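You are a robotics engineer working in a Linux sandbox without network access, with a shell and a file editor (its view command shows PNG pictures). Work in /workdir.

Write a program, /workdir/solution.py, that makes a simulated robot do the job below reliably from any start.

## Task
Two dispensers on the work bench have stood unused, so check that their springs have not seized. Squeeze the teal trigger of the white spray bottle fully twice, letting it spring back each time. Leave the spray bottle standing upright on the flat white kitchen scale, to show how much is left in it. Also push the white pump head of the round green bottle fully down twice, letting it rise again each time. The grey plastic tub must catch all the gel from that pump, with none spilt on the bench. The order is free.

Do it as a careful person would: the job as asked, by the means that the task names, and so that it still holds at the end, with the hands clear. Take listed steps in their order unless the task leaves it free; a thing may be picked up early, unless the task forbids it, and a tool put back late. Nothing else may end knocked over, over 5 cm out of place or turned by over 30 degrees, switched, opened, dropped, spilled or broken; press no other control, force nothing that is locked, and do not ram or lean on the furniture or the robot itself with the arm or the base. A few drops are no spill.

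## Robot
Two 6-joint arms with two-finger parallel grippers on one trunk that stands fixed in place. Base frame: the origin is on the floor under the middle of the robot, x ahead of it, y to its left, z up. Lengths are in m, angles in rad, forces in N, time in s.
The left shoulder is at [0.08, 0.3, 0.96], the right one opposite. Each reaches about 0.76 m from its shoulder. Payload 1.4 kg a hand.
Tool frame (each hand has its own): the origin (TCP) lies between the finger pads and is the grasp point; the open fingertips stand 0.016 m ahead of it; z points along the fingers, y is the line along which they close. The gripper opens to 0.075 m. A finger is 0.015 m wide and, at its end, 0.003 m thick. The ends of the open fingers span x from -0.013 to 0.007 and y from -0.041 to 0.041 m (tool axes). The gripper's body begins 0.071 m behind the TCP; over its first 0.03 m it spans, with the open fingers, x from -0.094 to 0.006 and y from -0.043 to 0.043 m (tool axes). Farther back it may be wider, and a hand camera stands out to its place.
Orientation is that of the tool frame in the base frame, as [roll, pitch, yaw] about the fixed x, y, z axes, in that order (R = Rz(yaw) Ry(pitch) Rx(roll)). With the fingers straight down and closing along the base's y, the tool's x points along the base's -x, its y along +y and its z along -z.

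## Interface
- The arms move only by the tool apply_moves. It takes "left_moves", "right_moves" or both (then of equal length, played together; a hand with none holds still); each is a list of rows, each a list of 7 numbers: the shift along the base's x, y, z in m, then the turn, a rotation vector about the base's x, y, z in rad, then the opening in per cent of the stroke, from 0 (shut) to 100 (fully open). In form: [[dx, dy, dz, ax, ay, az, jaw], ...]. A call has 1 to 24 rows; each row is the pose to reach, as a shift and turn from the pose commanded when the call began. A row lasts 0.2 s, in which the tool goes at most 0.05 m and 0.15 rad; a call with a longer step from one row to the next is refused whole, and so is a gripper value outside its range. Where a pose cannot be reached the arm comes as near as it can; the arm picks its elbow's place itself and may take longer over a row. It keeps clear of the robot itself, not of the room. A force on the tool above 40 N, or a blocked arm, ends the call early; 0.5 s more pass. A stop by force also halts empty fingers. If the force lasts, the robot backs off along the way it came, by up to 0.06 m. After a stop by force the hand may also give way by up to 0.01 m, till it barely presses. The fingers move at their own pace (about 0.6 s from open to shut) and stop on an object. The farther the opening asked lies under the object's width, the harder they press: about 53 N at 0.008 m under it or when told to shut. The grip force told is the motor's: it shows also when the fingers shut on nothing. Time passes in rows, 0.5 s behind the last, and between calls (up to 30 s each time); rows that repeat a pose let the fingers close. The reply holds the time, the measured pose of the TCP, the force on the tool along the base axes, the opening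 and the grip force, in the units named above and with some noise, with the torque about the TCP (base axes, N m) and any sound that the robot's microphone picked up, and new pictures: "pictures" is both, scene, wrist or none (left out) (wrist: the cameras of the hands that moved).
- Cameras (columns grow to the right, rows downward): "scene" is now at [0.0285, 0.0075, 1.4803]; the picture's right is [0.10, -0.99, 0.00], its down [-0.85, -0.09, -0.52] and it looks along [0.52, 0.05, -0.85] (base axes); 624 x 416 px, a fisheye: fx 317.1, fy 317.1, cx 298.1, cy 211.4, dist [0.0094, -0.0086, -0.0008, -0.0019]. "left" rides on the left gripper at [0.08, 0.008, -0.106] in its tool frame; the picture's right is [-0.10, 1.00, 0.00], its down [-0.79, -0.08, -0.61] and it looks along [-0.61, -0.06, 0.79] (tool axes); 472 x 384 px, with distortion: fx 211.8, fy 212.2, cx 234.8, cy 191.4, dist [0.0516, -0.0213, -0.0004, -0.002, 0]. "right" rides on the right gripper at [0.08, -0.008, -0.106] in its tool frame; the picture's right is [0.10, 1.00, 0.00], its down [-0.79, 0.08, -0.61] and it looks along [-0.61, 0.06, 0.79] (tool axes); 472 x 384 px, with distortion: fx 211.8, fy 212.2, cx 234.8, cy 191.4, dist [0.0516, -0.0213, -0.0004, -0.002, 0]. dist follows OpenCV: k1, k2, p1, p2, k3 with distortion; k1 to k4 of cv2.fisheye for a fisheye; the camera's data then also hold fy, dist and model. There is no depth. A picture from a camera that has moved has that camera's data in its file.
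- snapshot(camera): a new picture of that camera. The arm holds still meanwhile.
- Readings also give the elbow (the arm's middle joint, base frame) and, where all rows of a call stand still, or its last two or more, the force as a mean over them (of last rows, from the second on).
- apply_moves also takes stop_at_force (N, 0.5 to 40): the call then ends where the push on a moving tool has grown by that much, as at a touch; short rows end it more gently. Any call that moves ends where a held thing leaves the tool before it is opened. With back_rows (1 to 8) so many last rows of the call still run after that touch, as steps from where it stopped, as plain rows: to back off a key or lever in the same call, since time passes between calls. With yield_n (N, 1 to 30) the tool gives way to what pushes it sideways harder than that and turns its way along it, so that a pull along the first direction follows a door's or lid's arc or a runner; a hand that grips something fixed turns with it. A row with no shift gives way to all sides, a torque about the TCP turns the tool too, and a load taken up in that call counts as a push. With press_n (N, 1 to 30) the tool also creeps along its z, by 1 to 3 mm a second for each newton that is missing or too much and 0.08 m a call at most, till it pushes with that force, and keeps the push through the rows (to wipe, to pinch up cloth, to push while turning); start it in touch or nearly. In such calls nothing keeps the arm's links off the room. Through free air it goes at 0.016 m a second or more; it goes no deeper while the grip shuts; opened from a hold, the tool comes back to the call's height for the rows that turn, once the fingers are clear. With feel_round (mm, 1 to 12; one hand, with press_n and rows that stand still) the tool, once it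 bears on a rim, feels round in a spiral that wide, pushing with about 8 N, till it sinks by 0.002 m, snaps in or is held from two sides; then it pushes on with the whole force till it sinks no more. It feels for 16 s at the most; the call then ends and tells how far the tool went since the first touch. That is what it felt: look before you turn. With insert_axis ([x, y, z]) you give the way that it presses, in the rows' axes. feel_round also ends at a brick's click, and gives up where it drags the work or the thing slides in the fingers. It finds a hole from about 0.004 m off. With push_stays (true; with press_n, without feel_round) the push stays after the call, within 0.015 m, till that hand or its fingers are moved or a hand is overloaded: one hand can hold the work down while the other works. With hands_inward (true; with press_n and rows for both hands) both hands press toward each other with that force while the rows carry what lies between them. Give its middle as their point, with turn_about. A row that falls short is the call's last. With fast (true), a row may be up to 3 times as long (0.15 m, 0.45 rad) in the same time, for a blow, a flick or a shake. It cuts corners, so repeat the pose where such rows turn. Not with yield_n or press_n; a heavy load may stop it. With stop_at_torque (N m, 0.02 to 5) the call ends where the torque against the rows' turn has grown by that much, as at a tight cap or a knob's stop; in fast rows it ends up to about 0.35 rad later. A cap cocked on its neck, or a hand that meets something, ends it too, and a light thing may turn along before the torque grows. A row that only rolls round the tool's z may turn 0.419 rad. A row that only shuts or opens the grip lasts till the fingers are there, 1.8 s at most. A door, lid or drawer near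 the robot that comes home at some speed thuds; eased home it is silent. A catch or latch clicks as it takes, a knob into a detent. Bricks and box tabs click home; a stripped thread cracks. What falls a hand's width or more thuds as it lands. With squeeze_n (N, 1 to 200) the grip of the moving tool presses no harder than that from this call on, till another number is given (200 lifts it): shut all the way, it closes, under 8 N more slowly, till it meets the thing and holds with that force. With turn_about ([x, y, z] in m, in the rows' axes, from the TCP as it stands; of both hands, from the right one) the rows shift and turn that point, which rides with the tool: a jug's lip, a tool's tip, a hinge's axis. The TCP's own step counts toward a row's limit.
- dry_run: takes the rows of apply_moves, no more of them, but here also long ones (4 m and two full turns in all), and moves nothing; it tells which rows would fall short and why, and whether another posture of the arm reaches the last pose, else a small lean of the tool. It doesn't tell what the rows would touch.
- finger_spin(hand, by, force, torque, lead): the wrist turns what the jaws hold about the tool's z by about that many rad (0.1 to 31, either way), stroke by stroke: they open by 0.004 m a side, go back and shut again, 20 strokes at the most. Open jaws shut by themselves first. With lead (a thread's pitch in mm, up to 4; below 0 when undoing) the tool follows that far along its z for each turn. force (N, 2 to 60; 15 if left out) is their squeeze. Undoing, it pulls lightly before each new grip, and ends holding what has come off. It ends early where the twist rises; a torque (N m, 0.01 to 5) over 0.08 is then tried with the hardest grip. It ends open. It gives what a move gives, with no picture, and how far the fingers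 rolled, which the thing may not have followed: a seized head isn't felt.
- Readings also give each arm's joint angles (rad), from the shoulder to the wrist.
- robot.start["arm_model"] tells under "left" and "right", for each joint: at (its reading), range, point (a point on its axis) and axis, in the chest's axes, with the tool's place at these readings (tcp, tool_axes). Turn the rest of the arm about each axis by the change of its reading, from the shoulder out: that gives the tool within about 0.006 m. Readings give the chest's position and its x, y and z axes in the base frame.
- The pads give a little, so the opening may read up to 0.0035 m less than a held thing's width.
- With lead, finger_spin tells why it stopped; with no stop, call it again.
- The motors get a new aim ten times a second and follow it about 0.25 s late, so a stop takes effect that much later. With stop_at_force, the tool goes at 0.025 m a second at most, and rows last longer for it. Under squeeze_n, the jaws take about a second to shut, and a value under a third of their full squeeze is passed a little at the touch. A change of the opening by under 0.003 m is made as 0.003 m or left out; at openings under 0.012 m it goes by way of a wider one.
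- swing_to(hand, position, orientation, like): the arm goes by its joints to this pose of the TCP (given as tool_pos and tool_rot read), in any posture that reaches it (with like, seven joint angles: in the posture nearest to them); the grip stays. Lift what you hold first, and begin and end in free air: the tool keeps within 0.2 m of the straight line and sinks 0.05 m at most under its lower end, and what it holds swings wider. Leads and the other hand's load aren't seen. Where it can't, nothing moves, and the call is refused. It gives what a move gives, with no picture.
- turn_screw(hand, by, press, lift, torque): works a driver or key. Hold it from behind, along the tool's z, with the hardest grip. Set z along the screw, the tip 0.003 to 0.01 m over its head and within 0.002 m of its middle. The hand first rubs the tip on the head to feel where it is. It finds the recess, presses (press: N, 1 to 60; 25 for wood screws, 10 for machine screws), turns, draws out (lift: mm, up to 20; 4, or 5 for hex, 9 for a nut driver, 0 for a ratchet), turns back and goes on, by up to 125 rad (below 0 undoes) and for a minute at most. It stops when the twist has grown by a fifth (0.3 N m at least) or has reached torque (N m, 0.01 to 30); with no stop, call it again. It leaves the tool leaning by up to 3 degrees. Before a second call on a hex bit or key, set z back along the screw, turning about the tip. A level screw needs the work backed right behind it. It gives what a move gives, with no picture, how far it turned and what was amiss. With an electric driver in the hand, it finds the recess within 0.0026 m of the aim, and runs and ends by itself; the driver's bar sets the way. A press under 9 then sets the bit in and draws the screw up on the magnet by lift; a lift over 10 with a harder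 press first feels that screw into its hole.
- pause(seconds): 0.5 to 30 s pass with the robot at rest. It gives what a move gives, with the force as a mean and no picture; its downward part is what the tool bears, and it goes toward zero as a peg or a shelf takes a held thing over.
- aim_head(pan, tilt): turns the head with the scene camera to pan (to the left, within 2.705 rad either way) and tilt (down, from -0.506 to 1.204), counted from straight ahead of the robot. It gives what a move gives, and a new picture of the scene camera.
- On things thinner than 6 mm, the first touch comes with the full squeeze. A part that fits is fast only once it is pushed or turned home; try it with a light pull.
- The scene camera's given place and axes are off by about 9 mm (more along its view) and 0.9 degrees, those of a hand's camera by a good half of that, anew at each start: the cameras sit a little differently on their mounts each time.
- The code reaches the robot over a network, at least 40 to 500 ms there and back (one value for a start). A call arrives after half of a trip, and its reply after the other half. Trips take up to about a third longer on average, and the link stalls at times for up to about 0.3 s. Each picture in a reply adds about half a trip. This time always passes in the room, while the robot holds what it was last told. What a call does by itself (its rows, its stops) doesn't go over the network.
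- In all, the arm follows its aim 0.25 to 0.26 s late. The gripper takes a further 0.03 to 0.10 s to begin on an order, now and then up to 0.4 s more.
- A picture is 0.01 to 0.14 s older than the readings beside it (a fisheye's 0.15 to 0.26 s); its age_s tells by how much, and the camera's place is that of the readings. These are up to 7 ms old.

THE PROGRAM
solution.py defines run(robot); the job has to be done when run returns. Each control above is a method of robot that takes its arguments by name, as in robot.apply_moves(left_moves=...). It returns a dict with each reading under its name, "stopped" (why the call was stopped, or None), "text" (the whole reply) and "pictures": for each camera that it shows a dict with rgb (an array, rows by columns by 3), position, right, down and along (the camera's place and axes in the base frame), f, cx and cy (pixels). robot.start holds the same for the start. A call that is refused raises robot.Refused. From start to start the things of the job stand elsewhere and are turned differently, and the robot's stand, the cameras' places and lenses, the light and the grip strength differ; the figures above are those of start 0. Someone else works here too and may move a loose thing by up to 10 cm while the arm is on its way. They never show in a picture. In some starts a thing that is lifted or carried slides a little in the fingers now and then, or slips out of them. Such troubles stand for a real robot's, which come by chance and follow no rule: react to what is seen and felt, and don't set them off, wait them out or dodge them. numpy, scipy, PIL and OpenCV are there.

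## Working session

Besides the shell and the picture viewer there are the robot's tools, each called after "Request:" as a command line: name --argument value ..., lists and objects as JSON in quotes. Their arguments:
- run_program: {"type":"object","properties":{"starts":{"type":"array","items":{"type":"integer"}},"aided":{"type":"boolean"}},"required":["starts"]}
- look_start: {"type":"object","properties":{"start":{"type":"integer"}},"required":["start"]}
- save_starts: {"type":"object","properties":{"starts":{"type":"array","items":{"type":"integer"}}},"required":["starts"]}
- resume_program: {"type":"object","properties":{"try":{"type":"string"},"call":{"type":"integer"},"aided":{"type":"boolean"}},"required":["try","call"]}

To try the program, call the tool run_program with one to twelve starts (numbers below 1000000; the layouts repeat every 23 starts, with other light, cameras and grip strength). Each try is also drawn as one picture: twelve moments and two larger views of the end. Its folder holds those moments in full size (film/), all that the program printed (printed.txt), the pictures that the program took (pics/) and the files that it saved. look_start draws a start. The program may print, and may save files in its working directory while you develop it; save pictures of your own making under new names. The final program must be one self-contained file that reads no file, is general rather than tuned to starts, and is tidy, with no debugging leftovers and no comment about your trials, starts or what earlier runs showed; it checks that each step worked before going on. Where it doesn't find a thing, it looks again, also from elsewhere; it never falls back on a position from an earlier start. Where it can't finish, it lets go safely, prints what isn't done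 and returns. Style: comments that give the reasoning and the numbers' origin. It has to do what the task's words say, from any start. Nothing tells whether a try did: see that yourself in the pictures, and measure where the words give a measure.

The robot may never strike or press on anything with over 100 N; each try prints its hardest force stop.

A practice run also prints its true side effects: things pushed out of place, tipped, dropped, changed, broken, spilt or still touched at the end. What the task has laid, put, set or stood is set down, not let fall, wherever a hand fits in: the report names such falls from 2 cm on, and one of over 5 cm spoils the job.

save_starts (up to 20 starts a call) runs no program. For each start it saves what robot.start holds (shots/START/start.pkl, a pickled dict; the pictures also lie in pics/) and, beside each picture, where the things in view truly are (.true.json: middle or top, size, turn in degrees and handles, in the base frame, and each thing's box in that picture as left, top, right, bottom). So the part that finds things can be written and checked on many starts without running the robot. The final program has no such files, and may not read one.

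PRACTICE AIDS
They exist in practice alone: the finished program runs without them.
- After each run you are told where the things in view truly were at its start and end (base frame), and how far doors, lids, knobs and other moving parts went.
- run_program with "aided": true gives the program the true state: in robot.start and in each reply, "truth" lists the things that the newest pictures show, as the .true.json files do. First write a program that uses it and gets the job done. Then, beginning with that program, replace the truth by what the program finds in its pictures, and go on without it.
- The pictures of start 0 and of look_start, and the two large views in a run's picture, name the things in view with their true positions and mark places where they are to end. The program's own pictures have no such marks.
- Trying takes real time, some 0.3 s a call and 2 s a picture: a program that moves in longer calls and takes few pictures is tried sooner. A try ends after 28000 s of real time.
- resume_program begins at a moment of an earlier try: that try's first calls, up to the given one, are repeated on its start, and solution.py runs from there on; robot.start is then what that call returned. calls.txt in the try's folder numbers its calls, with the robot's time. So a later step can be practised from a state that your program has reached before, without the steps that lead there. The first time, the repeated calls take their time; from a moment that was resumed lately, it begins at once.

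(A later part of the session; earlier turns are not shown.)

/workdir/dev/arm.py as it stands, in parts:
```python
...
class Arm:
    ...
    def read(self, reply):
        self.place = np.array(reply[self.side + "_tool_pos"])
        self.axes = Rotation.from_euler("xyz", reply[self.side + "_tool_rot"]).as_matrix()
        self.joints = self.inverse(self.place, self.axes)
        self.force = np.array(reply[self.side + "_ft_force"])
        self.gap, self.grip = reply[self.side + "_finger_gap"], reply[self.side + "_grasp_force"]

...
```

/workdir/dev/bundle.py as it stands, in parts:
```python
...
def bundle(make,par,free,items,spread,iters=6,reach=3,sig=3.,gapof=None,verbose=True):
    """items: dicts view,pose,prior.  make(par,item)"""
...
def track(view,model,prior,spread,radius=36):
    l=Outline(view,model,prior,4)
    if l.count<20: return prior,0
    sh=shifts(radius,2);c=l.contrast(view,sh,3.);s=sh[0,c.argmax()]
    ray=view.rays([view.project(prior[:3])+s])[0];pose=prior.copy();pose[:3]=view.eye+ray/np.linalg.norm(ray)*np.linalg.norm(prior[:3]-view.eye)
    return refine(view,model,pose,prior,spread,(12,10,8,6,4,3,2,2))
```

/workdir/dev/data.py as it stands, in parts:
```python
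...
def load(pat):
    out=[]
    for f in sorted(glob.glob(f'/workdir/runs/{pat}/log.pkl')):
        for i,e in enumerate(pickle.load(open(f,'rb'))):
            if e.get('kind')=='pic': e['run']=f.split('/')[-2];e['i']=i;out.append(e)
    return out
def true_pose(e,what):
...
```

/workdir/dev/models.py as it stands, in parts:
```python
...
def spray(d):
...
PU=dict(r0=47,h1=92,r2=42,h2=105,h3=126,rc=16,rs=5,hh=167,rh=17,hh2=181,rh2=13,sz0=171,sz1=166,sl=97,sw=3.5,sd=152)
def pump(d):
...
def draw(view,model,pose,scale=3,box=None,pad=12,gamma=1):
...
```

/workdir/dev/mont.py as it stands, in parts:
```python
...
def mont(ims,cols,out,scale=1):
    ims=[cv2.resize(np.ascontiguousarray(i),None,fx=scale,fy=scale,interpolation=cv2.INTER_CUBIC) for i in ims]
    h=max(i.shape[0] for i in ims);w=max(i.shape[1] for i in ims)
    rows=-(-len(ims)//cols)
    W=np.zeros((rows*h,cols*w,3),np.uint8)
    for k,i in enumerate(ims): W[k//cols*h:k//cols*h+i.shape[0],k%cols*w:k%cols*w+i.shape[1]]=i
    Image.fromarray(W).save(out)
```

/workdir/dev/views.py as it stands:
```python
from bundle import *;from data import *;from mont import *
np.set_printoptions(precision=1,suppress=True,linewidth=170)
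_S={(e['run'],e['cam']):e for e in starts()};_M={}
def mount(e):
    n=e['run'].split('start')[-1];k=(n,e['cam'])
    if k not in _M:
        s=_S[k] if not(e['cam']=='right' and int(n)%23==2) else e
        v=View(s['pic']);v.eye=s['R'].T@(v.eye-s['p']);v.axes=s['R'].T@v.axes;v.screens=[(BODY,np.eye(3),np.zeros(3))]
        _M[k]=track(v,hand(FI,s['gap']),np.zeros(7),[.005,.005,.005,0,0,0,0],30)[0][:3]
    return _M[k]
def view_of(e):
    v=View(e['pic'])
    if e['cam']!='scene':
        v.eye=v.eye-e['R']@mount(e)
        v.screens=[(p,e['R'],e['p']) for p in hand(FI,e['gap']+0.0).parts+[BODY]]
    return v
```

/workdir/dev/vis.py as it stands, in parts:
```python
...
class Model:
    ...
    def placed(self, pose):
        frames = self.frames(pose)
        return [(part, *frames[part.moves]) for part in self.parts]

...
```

View /workdir/tmp/m0.png

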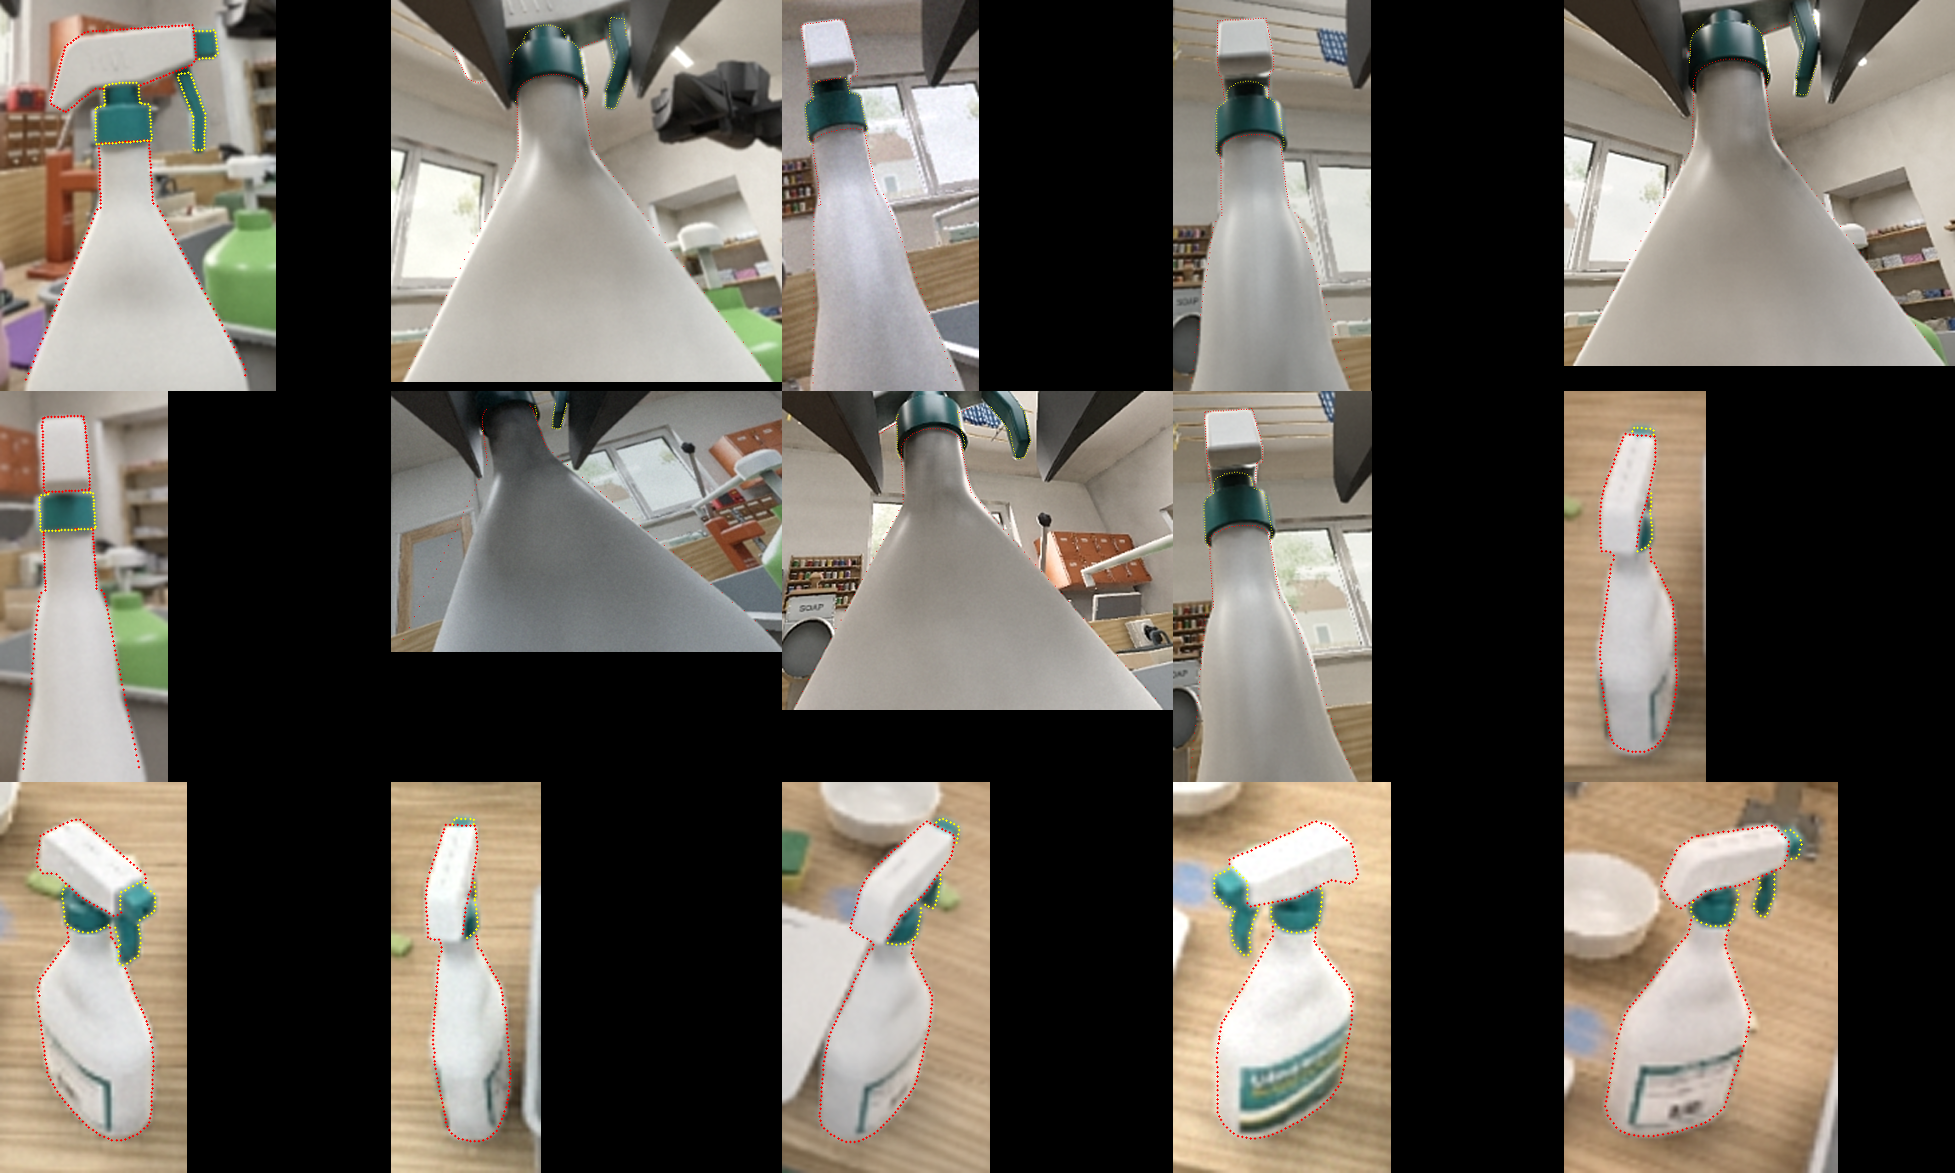

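```bash
cd /workdir/dev; export OMP_NUM_THREADS=1 OPENBLAS_NUM_THREADS=1; cat > setpar.py <<'E'
import re
def setpar(name,par):
    s=open('/workdir/dev/models.py').read()
    s=re.sub(name+r'=dict\(.*?\)\n',name+'=dict('+','.join(f'{k}={v}' for k,v in par.items())+')\n',s,1,flags=re.S)
    open('/workdir/dev/models.py','w').write(s)
E
python - <<'E'
import pickle;from setpar import *
setpar('SP',pickle.load(open('../tmp/spray0.pkl','rb'))[0])
E
cat > c_pump.py <<'E'
from views import *
from setpar import *
E=[e for e in load('009*')+load('013*') if e['cam']=='right' and true_pose(e,'pump') is not None]
seen={}
for e in E: seen.setdefault((e['run'],e['tag'],round(true_pose(e,'pump')[6]*150)),e)
E=list(seen.values())
sp=[.008,.008,.008,.06,.06,.06,.0003]
items=[dict(view=view_of(e),prior=true_pose(e,'pump'),e=e,spread=sp) for e in E]
E=[e for e in load('009*')+load('013*') if e['cam']=='scene' and true_pose(e,'pump') is not None and e['tag']=='park']
items+=[dict(view=view_of(e),prior=true_pose(e,'pump'),e=e,spread=[.009,.009,.009,.016,.016,.016,0]) for e in E]
m=pump(PU)
for it in items: it['pose'],it['match']=track(it['view'],m,it['prior'],it['spread'],40 if it['e']['cam']!='scene' else 16)
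free=[k for k in PU if k not in('r0',)]
par=bundle(lambda d,it:pump(d),PU,free,items,sp,iters=8,sig=4)
print(par);pickle.dump(par,open('../tmp/pump0.pkl','wb'))
for cam in('right','scene'):
    D=np.array([it['pose']-it['prior'] for it in items if it['e']['cam']==cam])*1000;print(cam,len(D),D.mean(0),D.std(0))
    D=[(it['pose']-it['prior'])[:3]@it['view'].axes for it in items if it['e']['cam']==cam];print(np.mean(D,0)*1000,np.std(D,0)*1000)
print(np.array([it['match'] for it in items])*10)
m=pump(par)
mont([draw(it['view'],m,it['pose'],460) for it in items[::len(items)//12][:12]],4,'../tmp/m1.png',1)
E
(python c_spray.py > ../tmp/o1.txt &  python c_pump.py > ../tmp/o2.txt; wait); cat ../tmp/o1.txt ../tmp/o2.txt
```

```text
0 match 0.742 min 0.40 step 0.70
1 match 0.743 min 0.39 step 0.55
2 match 0.744 min 0.39 step 0.30
3 match 0.745 min 0.36 step 0.30
4 match 0.744 min 0.37 step 0.26
5 match 0.745 min 0.37 step 0.16
6 match 0.744 min 0.37 step 0.14
7 match 0.744 min 0.37 step 0.11
{'a0': 46.63, 'b0': 24.54, 'a1': 53.0, 'b1': 27.92, 'h2': 85.57, 'a2': 53.89, 'b2': 27.76, 'h3': 106.67, 'a3': 53.26, 'b3': 26.92, 'h4': 178.55, 'a4': 15.48, 'b4': 17.21, 'rn': 13.85, 'hc0': 209.48, 'hc1': 227.92, 'rc': 15.5, 'rs': 10.04, 'w': 11.49, 'x0': -39.45, 'z0': 231.77, 'x0b': -33.71, 'z0b': 226.84, 'x1': -14.45, 'z1': 239.79, 'x2': -30.74, 'z2': 262.04, 'x3': -18.88, 'z3': 269, 'x4': 43.5, 'z4': 270.27, 'z5': 250.82, 'x6': 9.22, 'wf': 11.35, 'xn': 56.83, 'zn0': 253.48, 'zn1': 267.14, 'wn': 7.3, 't0': 33.52, 't1': 39.89, 't2': 40.62, 't3': 45.7, 'zt': 220.9, 't4': 38.81, 't5': 43.01, 'zb': 203.02, 'wt': 6.36, 'pw': 2.7}
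left 79 [ -1.8   1.    1.6  -9.4 -17.6   5.5   0.3] [ 7.4  2.2  8.6 21.2 39.1 30.7  5.3]
[ 1.7  2.5 -1.3] [ 3.9 10.4  2.5]
scene 59 [ 0.4  5.7  1.   0.9  1.6 -1.4  0. ] [7.4 7.2 6.3 2.  6.4 5.  0. ]
[-5.9 -1.4  0.2] [7.  8.5 4.8]
[8.8 8.  8.  7.  7.1 6.3 6.1 6.8 5.9 6.2 6.6 6.1 6.2 6.3 5.9 6.  7.9 7.7 6.3 4.5 7.6 6.8 5.8 5.2 7.9 7.6 6.6 4.7 7.1 6.5 4.2 8.8 7.5 6.8 6.9 5.1 6.2 6.  6.1 5.5 5.5 5.3
 8.  7.5 6.  7.1 5.7 4.4 8.5 7.9 7.4 7.8 4.8 4.5 4.8 4.  3.7 4.5 3.9 7.8 6.9 6.1 6.1 5.7 5.2 4.4 4.4 4.4 5.8 4.1 8.1 7.3 4.7 7.7 6.3 5.9 7.3 6.4 5.5 9.8 9.8 8.2 8.2 9.2
 9.2 8.5 8.5 7.7 7.7 9.2 9.2 9.1 9.2 9.6 9.7 9.7 9.6 9.5 9.5 7.8 7.6 9.3 9.4 9.  9.  9.7 7.1 9.3 8.5 9.2 9.5 9.5 8.  9.2 9.4 9.8 9.1 9.  9.  8.4 9.2 8.8 9.5 9.7 9.8 8.3
 9.7 9.5 9.8 9.  9.3 9.9 8.  8.  8.6 9.4 9.1 9.3]
0 match 0.543 min 0.01 step 2.00
1 match 0.609 min 0.02 step 2.00
2 match 0.663 min 0.02 step 1.94
3 match 0.691 min 0.02 step 1.68
4 match 0.718 min 0.02 step 1.18
5 match 0.750 min 0.02 step 0.88
6 match 0.774 min 0.02 step 0.63
7 match 0.779 min 0.02 step 0.44
{'r0': 47, 'h1': 102.75, 'r2': 44.76, 'h2': 109.84, 'h3': 129.58, 'rc': 15.8, 'rs': 5.17, 'hh': 168.71, 'rh': 16.6, 'hh2': 181.24, 'rh2': 11.32, 'sz0': 175.08, 'sz1': 173.9, 'sl': 99.4, 'sw': 2.57, 'sd': 152.92}
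right 54 [ -0.2   0.8  -1.6   2.2  -7.6 -13.8  -0. ] [ 7.9  6.2  7.9 17.7 18.1 55.7  0. ]
[-1.5 -0.9  0.3] [8.2 5.1 8.4]
scene 26 [ 1.9  7.1  0.6 -0.6  1.4  0.4  0. ] [6.  7.7 6.2 0.6 2.  1.7 0. ]
[-7.1 -1.8  0.9] [7.7 8.5 1.3]
[8.  7.5 6.9 7.2 7.1 0.2 1.1 7.9 8.5 8.7 8.3 8.3 7.7 8.4 8.7 8.1 8.4 8.4 8.9 8.  7.6 7.9 8.  7.5 7.5 6.4 8.1 8.4 7.2 7.4 8.3 8.2 8.  7.2 8.  7.2 7.2 7.1 8.3 8.9 8.1 7.8
 8.5 8.5 8.8 8.6 8.3 8.7 8.2 7.4 7.9 7.4 8.1 8.4 8.1 8.3 7.6 7.  8.6 8.5 8.1 8.  7.2 7.6 8.  7.9 8.  7.6 7.7 8.2 8.3 8.  8.  8.1 8.  8.1 8.5 8.4 8.  8. ]
```

View /workdir/tmp/m1.png

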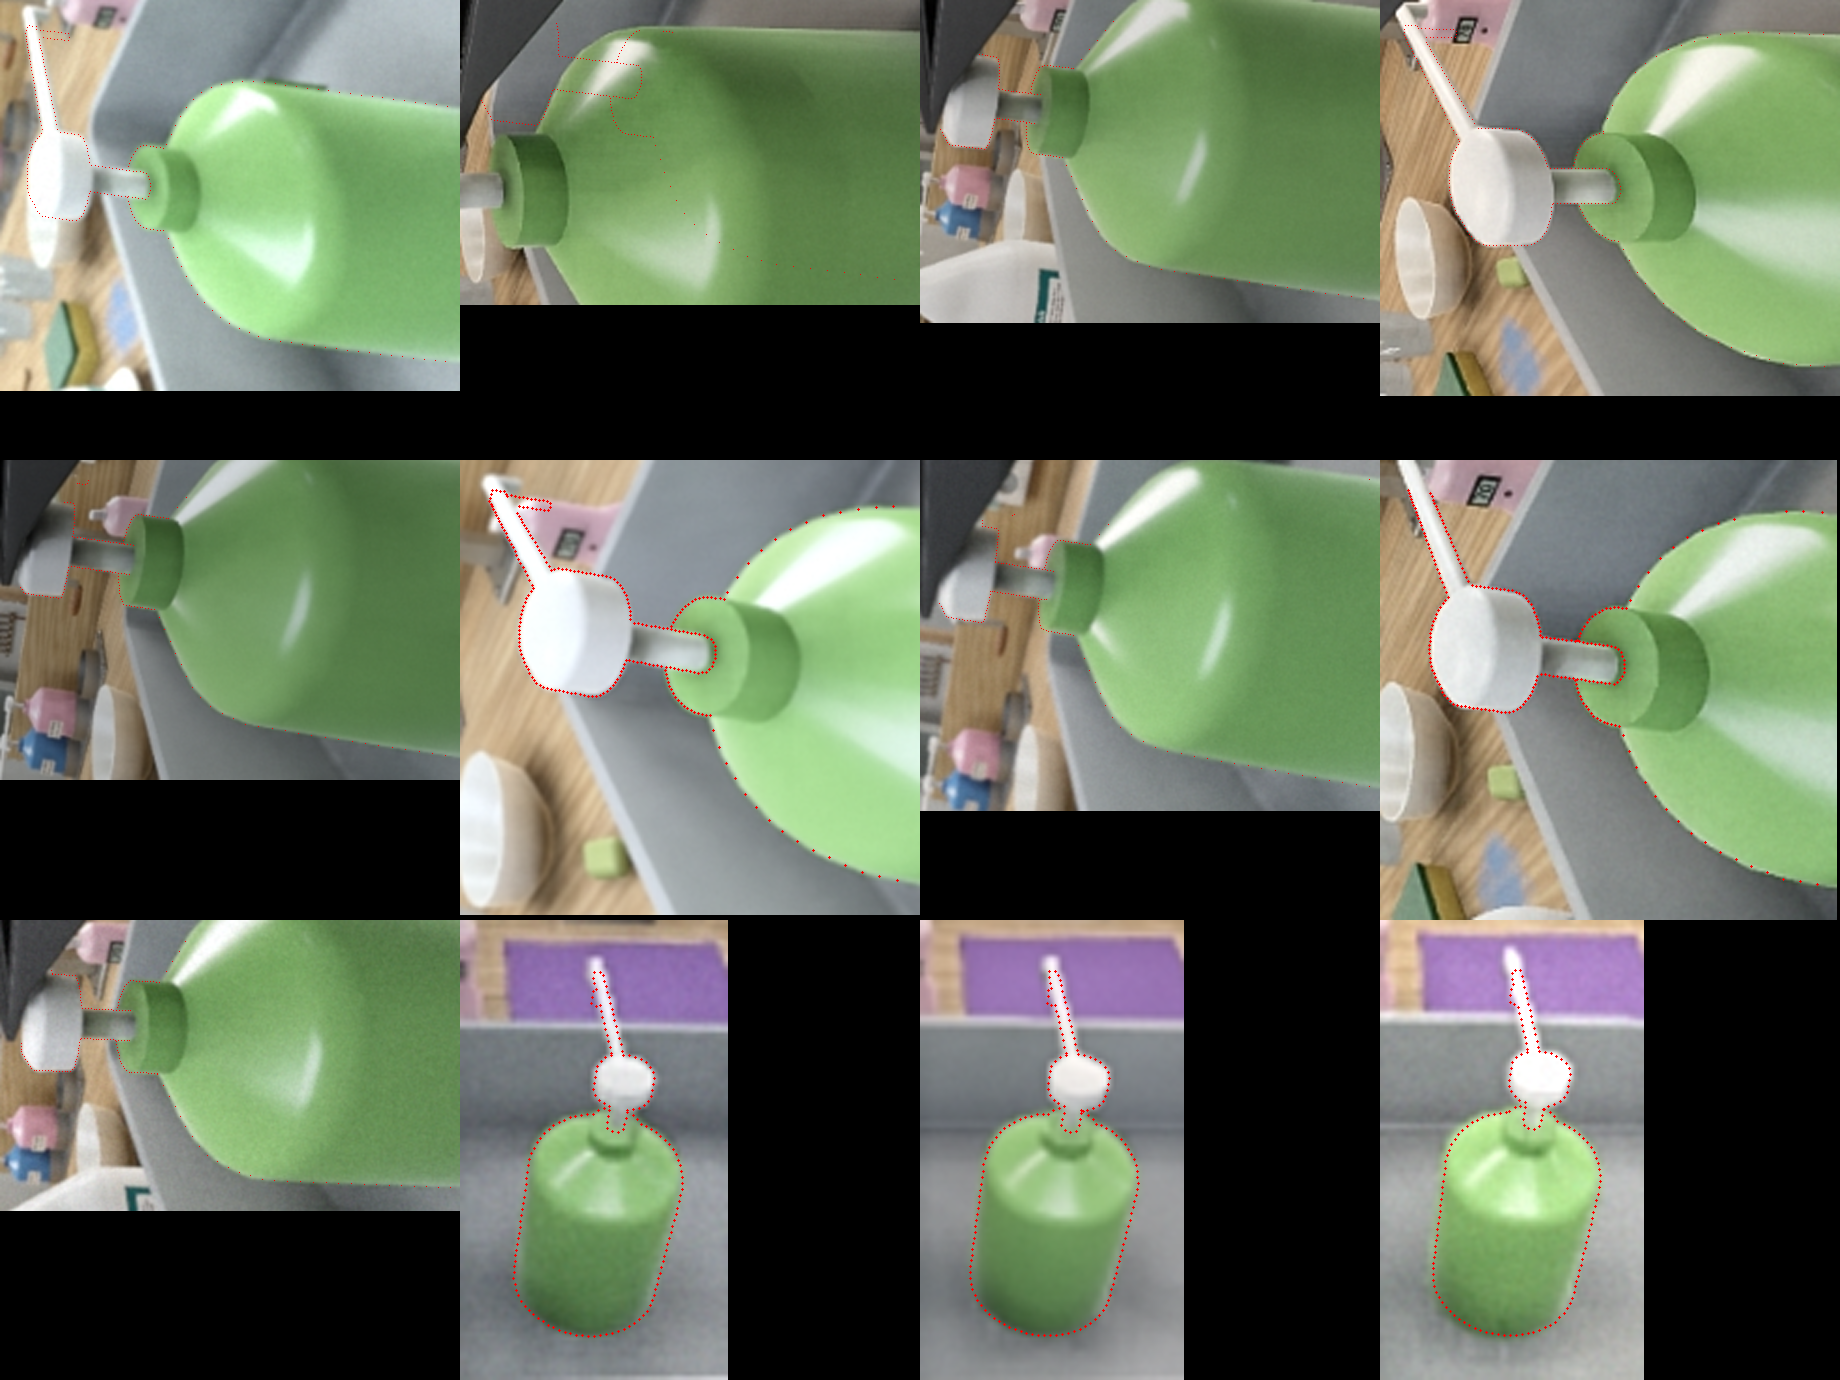

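```bash
cd /workdir/dev; export OMP_NUM_THREADS=1 OPENBLAS_NUM_THREADS=1; python - <<'E'
import pickle;from setpar import *
setpar('SP',pickle.load(open('../tmp/spray0.pkl','rb'))[0])
p=pickle.load(open('../tmp/pump0.pkl','rb'));p.update(sl=109,sd=164,sz1=175);setpar('PU',p)
E
cat > c_flat.py <<'E'
from views import *
E=[e for e in load('009*')+load('013*') if e['cam']=='scene' and e['tag']=='park']
seen={}
for e in E: seen.setdefault(e['run'],e)
E=list(seen.values());ims=[]
for name,make,P in(('scale',scale,SC),('tub',tub,TU)):
    items=[dict(view=view_of(e),prior=true_pose(e,name),e=e) for e in E];sp=[.009,.009,.007,.016,.016,.016,0]
    for it in items:
        it['view'].screens=spray(SP).placed(track(it['view'],spray(SP),true_pose(it['e'],'spray'),sp,16)[0])+pump(PU).placed(track(it['view'],pump(PU),true_pose(it['e'],'pump'),sp,16)[0])
        it['pose'],it['match']=track(it['view'],make(P),it['prior'],sp,16)
    par=bundle(lambda d,it:make(d),P,list(P),items,sp,iters=5,sig=4);print(par)
    D=np.array([it['pose']-it['prior'] for it in items])*1000;print(len(D),D.mean(0),D.std(0));print(np.array([it['match'] for it in items])*10)
    ims+=[draw(it['view'],make(par),it['pose'],460) for it in items[:8]]
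mont(ims,4,'../tmp/m0.png',1)
E
(python c_flat.py > ../tmp/o1.txt &  python c_pump.py > ../tmp/o2.txt; wait); cat ../tmp/o1.txt ../tmp/o2.txt
```

```text
0 match 0.855 min 0.57 step 2.00
1 match 0.966 min 0.76 step 1.70
2 match 0.982 min 0.96 step 0.20
3 match 0.984 min 0.96 step 0.12
4 match 0.983 min 0.96 step 0.06
{'a': 106.09, 'b': 83.3, 'r': 15.72}
13 [3.5 9.4 3.9 0.1 0.3 0.3 0. ] [ 9.1 10.3  6.4  2.5  3.3  6.4  0. ]
[ 9.9  9.9 10.   9.7  9.9 10.   9.6  9.7  9.6  9.9 10.   9.9  9.8]
0 match 0.640 min 0.50 step 2.00
1 match 0.673 min 0.48 step 2.00
2 match 0.680 min 0.55 step 2.00
3 match 0.678 min 0.54 step 2.00
4 match 0.695 min 0.55 step 2.00
{'a0': 145.0, 'b0': 164.51, 'a': 154.59, 'b': 176.33, 'r': 30.02}
13 [-3.6  7.3  0.9 -0.3  3.  -5.6  0. ] [8.8 8.7 4.6 3.3 4.6 4.4 0. ]
[6.4 6.2 8.4 7.4 5.5 6.3 7.7 6.1 6.8 6.5 7.9 7.7 7.4]
0 match 0.794 min 0.02 step 1.38
1 match 0.794 min 0.02 step 1.11
2 match 0.795 min 0.02 step 0.66
3 match 0.795 min 0.02 step 0.42
4 match 0.796 min 0.02 step 0.21
5 match 0.795 min 0.02 step 0.11
6 match 0.795 min 0.02 step 0.07
7 match 0.796 min 0.02 step 0.08
{'r0': 47, 'h1': 104.78, 'r2': 43.8, 'h2': 110.92, 'h3': 129.43, 'rc': 15.86, 'rs': 5.19, 'hh': 168.73, 'rh': 16.67, 'hh2': 181.25, 'rh2': 11.64, 'sz0': 175.68, 'sz1': 175.87, 'sl': 113.0, 'sw': 2.49, 'sd': 162.86}
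right 54 [ -0.6   1.6  -1.5  -5.6  -9.1 -11.7   0. ] [ 8.2  6.1  8.2 12.3 18.2 55.5  0. ]
[-1.3 -1.9  0.5] [8.6 5.1 8.5]
scene 26 [1.9 7.2 0.5 0.3 1.1 0.7 0. ] [6.1 7.7 6.2 0.8 2.1 1.8 0. ]
[-7.2 -1.7  0.9] [7.7 8.6 1.4]
[8.2 7.9 6.8 7.2 6.9 0.2 1.4 8.2 8.8 8.6 8.1 8.5 7.7 8.8 8.6 8.  8.6 8.1 9.2 8.3 7.9 8.  8.3 7.7 7.7 6.5 8.9 8.5 7.4 7.3 8.7 8.4 7.9 7.2 8.3 7.9 6.9 6.8 9.1 8.9 8.8 8.
 9.1 8.4 8.9 8.5 8.8 8.8 8.1 7.7 8.5 7.3 8.1 8.5 8.3 8.2 7.6 7.5 8.7 8.9 8.5 8.5 7.6 7.6 8.3 8.1 7.3 7.6 8.9 8.4 8.1 8.1 7.9 7.7 8.  8.3 8.3 8.7 8.4 8.6]
```

View /workdir/tmp/m0.png

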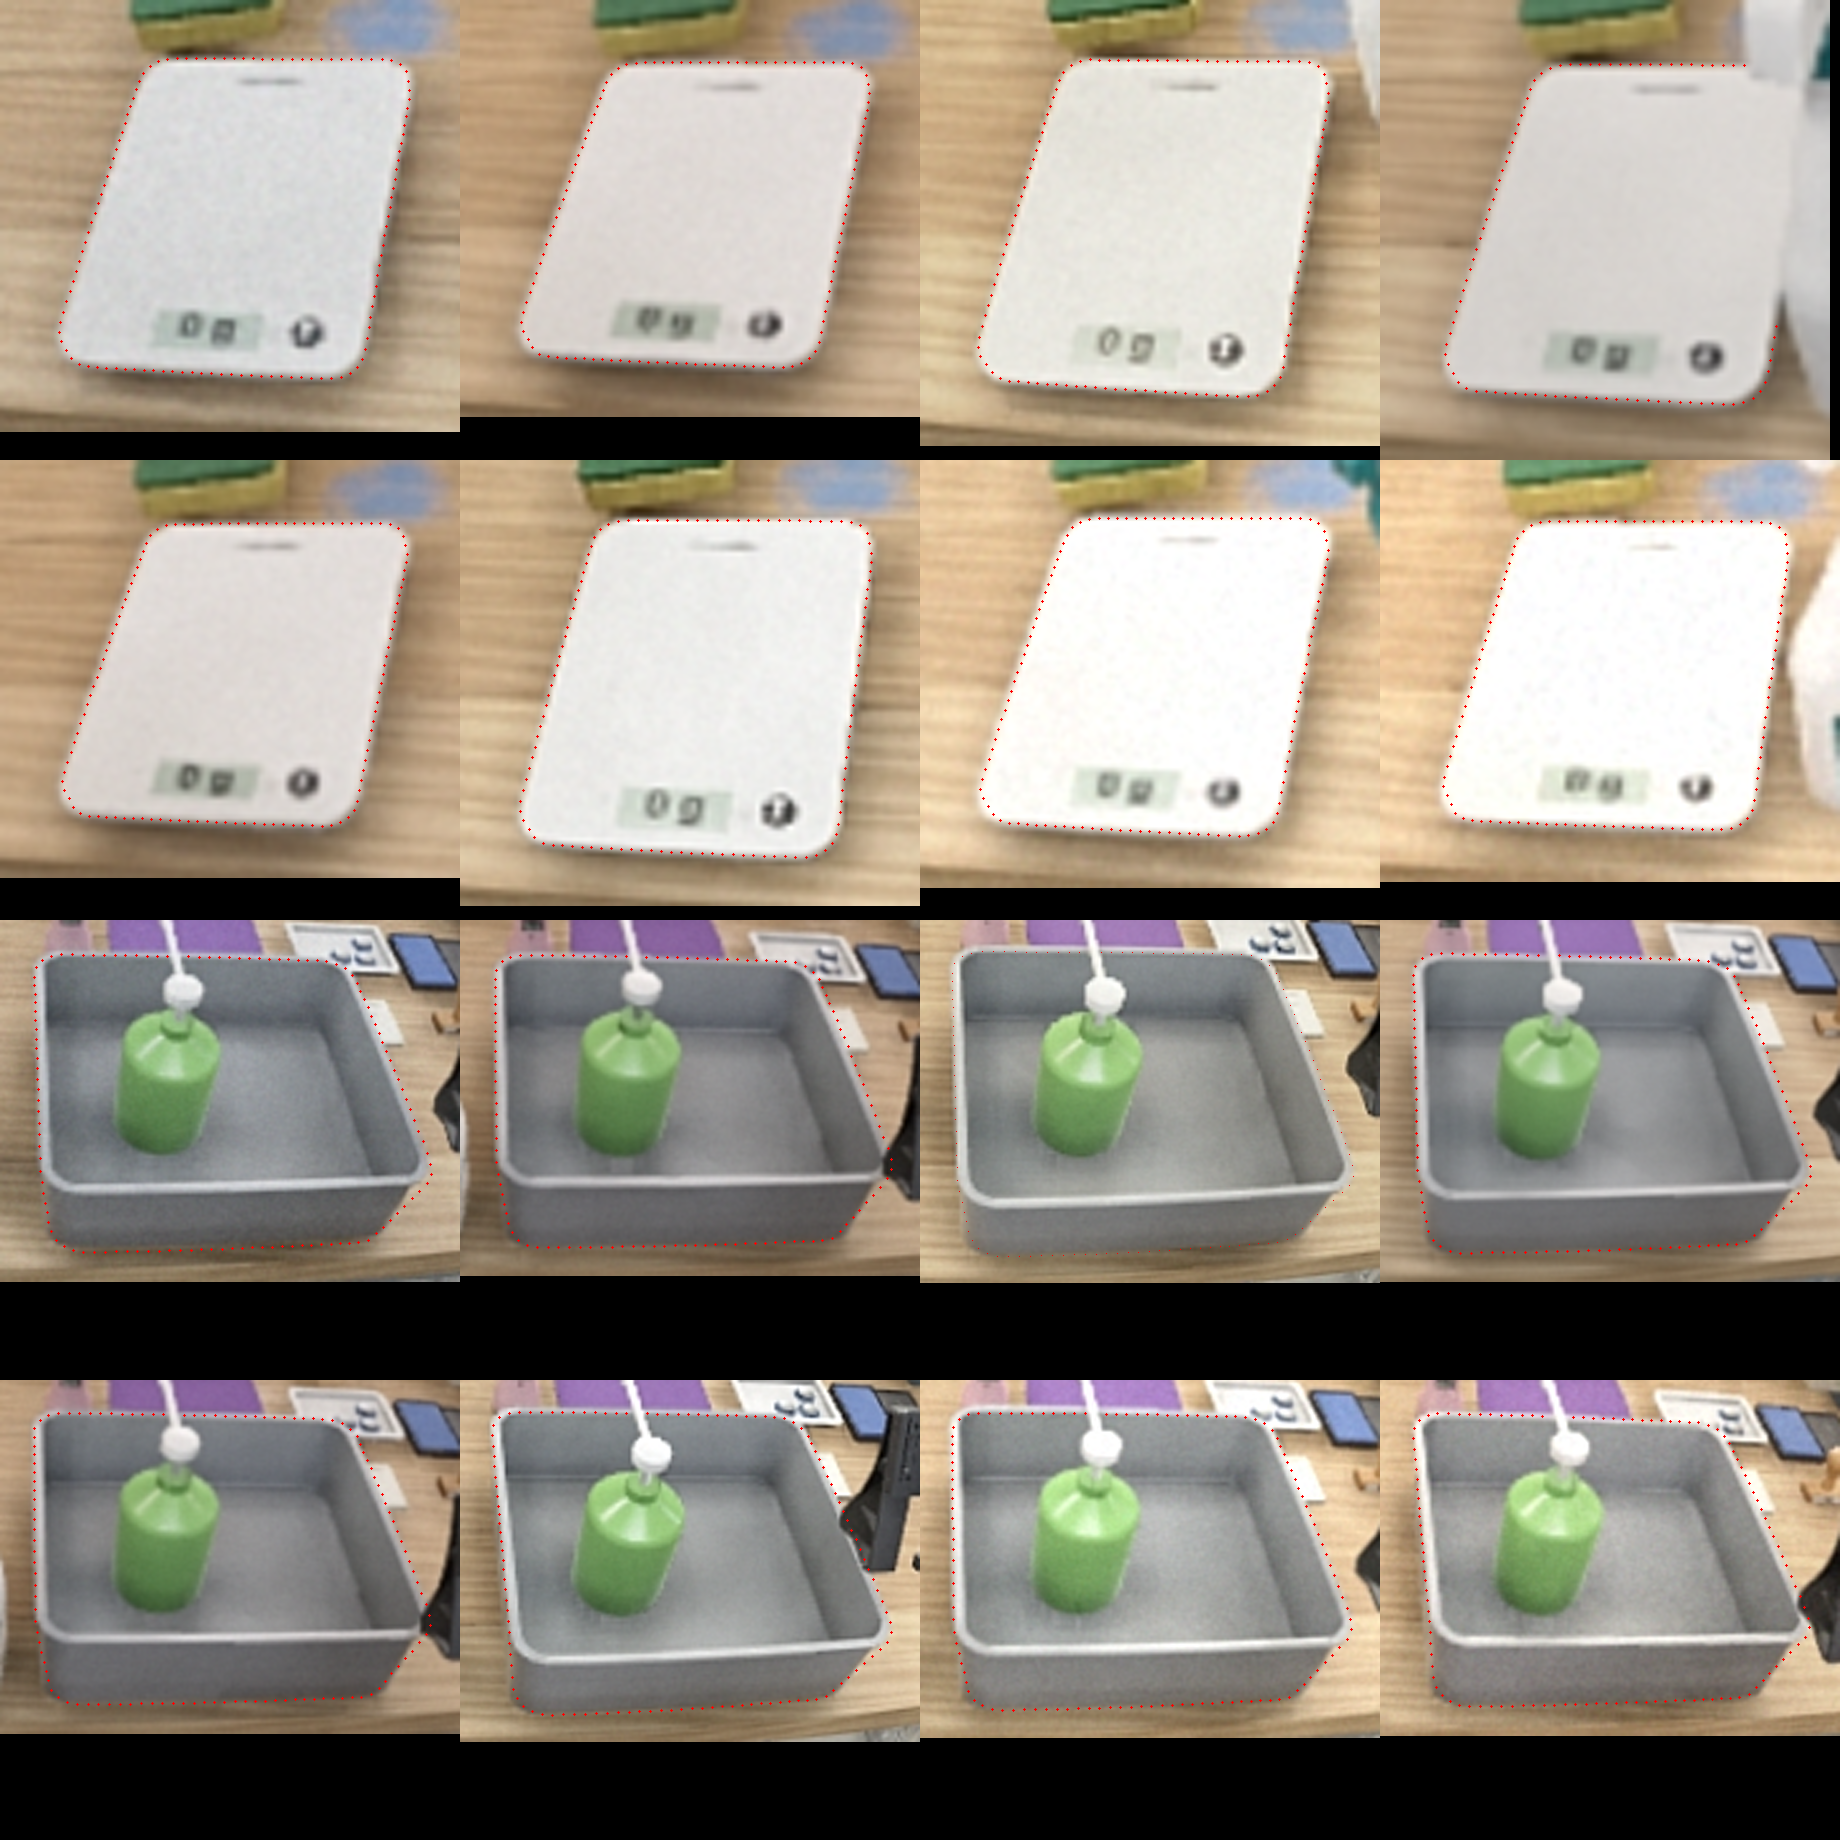

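```bash
cd /workdir/dev; export OMP_NUM_THREADS=1 OPENBLAS_NUM_THREADS=1; python - <<'E'
import pickle;from setpar import *
p=pickle.load(open('../tmp/pump0.pkl','rb'));setpar('PU',p)
setpar('TU',dict(a0=143,b0=163,a=152,b=173,r=30))
E
grep -n "press_n\|push_stays\|fast" e*.py lib1.py base*.py | cut -c1-220; cat ../runs/013_start1/printed.txt | cut -c1-200 | head -30; ls ../runs/013_start1
cat > t_stroke.py <<'E'
from views import *
m=pump(PU)
E=[e for e in load('013*') if e['cam']=='right']
last=None;err=[]
for e in E:
    t=true_pose(e,'pump');v=view_of(e)
    if e['tag']=='pump far': prior=t.copy();sp=[.012,.012,.012,.05,.05,.05,0];rad=40;print(e['run'])
    else: prior=last.copy();sp=[.006,.006,.006,.03,.03,.03,.01];rad=24
    prior[6]=.009 if e['tag']=='pump press' else 0
    pose,mt=track(v,m,prior,sp,rad);last=pose
    print('  ',e['tag'],(pose-t)*1000,'true %.1f'%(t[6]*1000),'%.2f'%mt);err.append(pose[6]-t[6])
print(np.mean(err)*1000,np.std(err)*1000)
E
python t_stroke.py | head -60;  python t_stroke.py | tail -1
```

```text
e4.py:22:                res=robot.apply_moves(right_moves=[[0,0,0,0,0,0,15]]*12,press_n=F,insert_axis=list(map(float,ax)),push_stays=True);a.read(res)
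e4.py:26:            res=robot.apply_moves(right_moves=[[0,0,0,*map(float,d[3:]*16*(i+1)/12),15] for i in range(12)]+[[0,0,0,*map(float,d[3:]*16),15]]*8,press_n=20,insert_axis=list(map(float,ax)));a.read(res)
e6.py:28:    reset();play('E',[5,10,10,10,10,10,10,10],press_n=20,insert_axis=ax)
e6.py:30:    reset();play('E2',[5,10,10,10,10,10,10,10],press_n=20,insert_axis=ax,push_stays=True)
e6.py:32:    reset();play('H',[10,20],fast=True)
pump [ 0.62  -0.15   1.049] moved [0. 0. 0.]
12 0.008 [ 7.5  0.2 16.3] [ 3.7 -1.3  2.5] lag [ 0.004  0.09   0.079  0.118 -0.04  -0.076] gap 0.0 [0.62, -0.15, 0.934] 0
F 21.8 0.0116 [ 1.1  0.6 24. ] [  4.6  -1.1 -10.1] lag [ 0.003  0.158  0.109  0.182 -0.062 -0.114] gap 0.0 [0.62, -0.15, 0.934] 0
open 0.0116 [ 1.8  0.4 25. ] [ 5.3 -1.  -6.6] lag [ 0.003  0.162  0.108  0.198 -0.057 -0.123] gap 0.0055 [0.62, -0.15, 0.934] 0
up 0.0
12 0.0075 [ 7.5 -0.4 15.4] [2.6 0.  4.1] lag [ 0.002  0.082  0.077  0.117 -0.035 -0.069] gap 0.0 [0.619, -0.15, 0.934] 0
F 23.5 0.0122 [ 6.   1.2 25.6] [  4.   -0.3 -10.8] lag [ 0.002  0.16   0.108  0.199 -0.058 -0.126] gap 0.0 [0.619, -0.15, 0.934] 0
open 0.0123 [ 0.2  1.8 24.5] [ 4.3 -0.1 -7.2] lag [ 0.001  0.168  0.106  0.2   -0.05  -0.127] gap 0.0055 [0.619, -0.15, 0.934] 0
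up -0.0
bottle moved? [0. 0. 0.]
bottle [0.511 0.033 1.068] 351.0 az -9.0 axial
([0.511, 0.033, 0.995], 171.0)
([0.511, 0.033, 0.995], 171.0)
([0.511, 0.033, 0.995], 171.0)
calls.txt
film
film.png
log.pkl
pics
printed.txt
solution.py
013_start1
   pump far [  -8.5    3.6   22.2  -28.9  -29.  -142.3    0. ] true -0.0 0.92
   pump near [ -15.8    5.    21.9  -29.6  -16.4 -146.7    0.1] true -0.0 0.84
   pump press [ -16.9    4.6   12.8  -29.6  -16.3 -143.3    0.1] true 8.0 0.82
   pump press [ -17.3    4.6    4.1  -29.2  -14.4 -127.6    0. ] true 11.6 0.81
   pump press [ -16.5    5.1    3.6  -40.1  -15.3 -121.7    0.1] true 11.6 0.80
   pump near [ -15.7    6.    23.1  -41.4  -17.6 -142.8   12.8] true 0.0 0.55
   pump press [ -16.4    5.6   13.3  -41.7  -15.8 -144.     0.1] true 7.5 0.77
   pump press [ -16.6    5.5    3.6  -41.4  -14.9 -127.4   -0. ] true 12.2 0.76
   pump press [ -16.2    5.8    3.4  -51.3  -15.1 -123.7    0. ] true 12.3 0.83
   pump near [ -15.3    6.4   21.   -35.9  -13.5 -146.8   -0.2] true -0.0 0.78
013_start10
   pump far [  5.8   1.3  -4.1 -22.6  -1.3  31.8   0. ] true -0.0 0.83
   pump near [  5.5   3.2  -3.6 -21.9  -1.4  32.8   0.3] true -0.0 0.77
   pump press [  6.9   1.8  -5.6 -21.9   0.   31.3   0.1] true 5.1 0.76
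   pump press [  5.5   1.5 -15.1 -22.3  12.5  50.2  -0.3] true 13.0 0.66
   pump press [  6.1   1.9 -15.2 -22.   12.2  55.5  -0.3] true 13.0 0.70
   pump near [  6.4   3.1  -3.2 -17.5   0.3  34.5  -0.1] true -0.0 0.78
   pump press [  6.9   2.5  -5.5 -18.1  -0.3  32.1   0.1] true 4.7 0.76
   pump press [  5.6   2.4 -15.3 -17.   13.7  49.7  -0.4] true 13.0 0.69
   pump press [  6.    2.3 -15.7 -15.9  13.9  54.5  -0.4] true 13.0 0.70
   pump near [  6.5   2.9  -4.  -15.6   0.2  36.7   0. ] true -0.0 0.79
013_start12
   pump far [ -3.5  -1.8   3.5   6.3 -26.1 -53.5   0. ] true -0.0 0.89
   pump near [ -5.7  -1.2   4.2   0.  -25.3 -54.5   0.2] true -0.0 0.84
   pump press [ -6.4  -0.6  -0.   -0.2 -26.4 -52.1  -0.1] true 7.1 0.73
   pump press [ -7.5  -0.8  -7.9   0.6 -21.4 -34.8  -0.3] true 13.0 0.69
   pump press [ -7.1  -0.5 -10.9   0.3 -22.7 -28.   -0.3] true 13.0 0.75
   pump near [ -5.2  -1.1   4.9   0.7 -23.9 -53.2  -0.1] true -0.0 0.84
   pump press [ -6.3  -0.5   0.2   0.5 -25.3 -51.7  -0.2] true 6.3 0.80
   pump press [ -7.4  -0.4  -8.9   0.8 -19.8 -34.4  -0.4] true 13.0 0.72
   pump press [ -6.9  -0.3 -10.9   1.  -22.8 -28.1  -0.3] true 13.0 0.79
   pump near [ -5.3  -0.8   4.7   0.5 -23.9 -54.    0. ] true -0.0 0.85
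013_start4
   pump far [  2.6   3.4  -2.8 -27.1  24.   64.6   0. ] true -0.0 0.87
   pump near [  3.7   4.   -2.6 -28.1  23.   66.1   0.2] true -0.0 0.85
   pump press [  6.    3.1  -5.6 -28.1  25.6  63.6  -0. ] true 5.3 0.78
   pump press [  5.5   3.3 -11.  -29.5  33.   75.6  -0.2] true 11.6 0.74
   pump press [  5.9   3.6 -11.7 -30.8  32.4  80.7  -0.2] true 12.3 0.76
   pump near [  4.5   4.3  -1.4 -28.1  24.9  63.2  -0.1] true -0.0 0.83
   pump press [  5.7   3.7  -5.3 -28.5  25.5  63.3  -0. ] true 4.6 0.82
   pump press [  5.5   4.  -11.1 -28.5  30.5  76.2  -0.2] true 11.2 0.74
   pump press [  5.5   4.  -11.3 -28.4  31.   80.2  -0.4] true 12.1 0.71
   pump near [  4.2   4.9  -2.  -27.9  23.5  64.7   0.1] true -0.0 0.83
013_start5
   pump far [-1.9 -0.4 -3.1  5.6 10.5 30.7  0. ] true -0.0 0.83
   pump near [-0.3 -1.6 -3.1  3.2  7.3 35.3  0.1] true -0.0 0.80
   pump press [ 1.5 -3.7 -5.7  3.2  4.5 36.3  0.2] true 6.3 0.71
   pump press [  0.5  -2.6 -16.2   4.4  17.1  53.5  -0.5] true 13.0 0.70
   pump press [  1.   -2.2 -16.6   4.5  16.9  56.9  -0.4] true 13.0 0.70
   pump near [ 0.4 -2.4 -3.3  7.7  7.4 37.5  0. ] true -0.0 0.78
   pump press [ 1.3 -1.9 -5.9  8.2  3.7 38.4  0.3] true 6.2 0.73
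   pump press [  1.1  -2.4 -16.6   8.7  21.8  51.4  -0.6] true 13.0 0.76
   pump press [  1.4  -2.2 -16.6   8.9  19.9  55.4  -0.5] true 13.0 0.68
   pump near [ 0.3 -2.2 -3.3  7.2  8.  35.2  0.1] true -0.0 0.81
013_start6
   pump far [ 14.6   3.6  -5.7 -28.3 -42.7 -42.8   0. ] true -0.0 0.92
   pump near [ 11.9   6.5  -4.7 -37.7 -42.3 -47.    0. ] true -0.0 0.88
   pump press [ 10.3   7.3  -7.9 -37.1 -37.4 -46.5  -0.2] true 5.0 0.89
   pump press [  8.4   7.4 -15.7 -36.8 -29.5 -28.8  -0.5] true 12.0 0.83
0.03515631595906063 1.3689242473055605
```

```bash
cd /workdir/dev; grep -n "^SP=\|^PU=" models.py; python - <<'E'
import pickle
L=pickle.load(open('/workdir/runs/013_start1/log.pkl','rb'));print(L[0]['pic'].keys());print({k:v for k,v in L[0]['pic'].items() if k!='rgb'})
s=pickle.load(open('/workdir/shots/1/start.pkl','rb'));print(s.keys())
E
head -12 ../runs/013_start1/calls.txt | cut -c1-400; ls ../runs/013_start1/pics | head
```

```text
5:SP=dict(a0=46.63,b0=24.54,a1=53.0,b1=27.92,h2=85.57,a2=53.89,b2=27.76,h3=106.67,a3=53.26,b3=26.92,h4=178.55,a4=15.48,b4=17.21,rn=13.85,hc0=209.48,hc1=227.92,rc=15.5,rs=10.04,w=11.49,x0=-39.45,z0=231.77,x0b=-33.71,z0b=226.84,x1=-14.45,z1=239.79,x2=-30.74,z2=262.04,x3=-18.88,z3=269,x4=43.5,z4=270.27,z5=250.82,x6=9.22,wf=11.35,xn=56.83,zn0=253.48,zn1=267.14,wn=7.3,t0=33.52,t1=39.89,t2=40.62,t3=45.7,zt=220.9,t4=38.81,t5=43.01,zb=203.02,wt=6.36,pw=2.7)
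19:PU=dict(r0=47,h1=104.78,r2=43.8,h2=110.92,h3=129.43,rc=15.86,rs=5.19,hh=168.73,rh=16.67,hh2=181.25,rh2=11.64,sz0=175.68,sz1=175.87,sl=113.0,sw=2.49,sd=162.86)
dict_keys(['position', 'right', 'down', 'along', 'f', 'cx', 'cy', 'fy', 'dist', 'model', 'age_s', 'rgb'])
{'position': array([4.3600e-02, 1.0000e-04, 1.4988e+00]), 'right': array([ 0.0014, -1.    ,  0.    ]), 'down': array([-0.716 , -0.001 , -0.6981]), 'along': array([ 0.6981,  0.001 , -0.716 ]), 'f': 317.1, 'cx': 298.1, 'cy': 211.4, 'fy': 317.1, 'dist': array([ 0.0094, -0.0086, -0.0008, -0.0019]), 'model': 'fisheye', 'age_s': 0.188}
dict_keys(['stopped', 'text', 'clock', 'left_tool_pos', 'left_tool_rot', 'left_ft_force', 'left_torque', 'left_finger_gap', 'left_grasp_force', 'left_joint angles', 'left_elbow', 'right_tool_pos', 'right_tool_rot', 'right_ft_force', 'right_torque', 'right_finger_gap', 'right_grasp_force', 'right_joint angles', 'right_elbow', 'chest position', 'chest axes', 'head pan, tilt', 'pictures', 'arm_model'])
1 1.7 s apply_moves
2 4.6 s apply_moves
3 6.2 s apply_moves
4 9.1 s apply_moves
5 10.6 s aim_head
6 10.8 s snapshot
7 15.2 s apply_moves
8 16.2 s apply_moves
9 16.4 s snapshot
10 17.5 s apply_moves
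11 18.4 s apply_moves
12 19.3 s apply_moves
000_left.json
000_left.png
000_right.json
000_right.png
000_scene.json
000_scene.png
006_scene.json
006_scene.png
007_scene.json
007_scene.png
```

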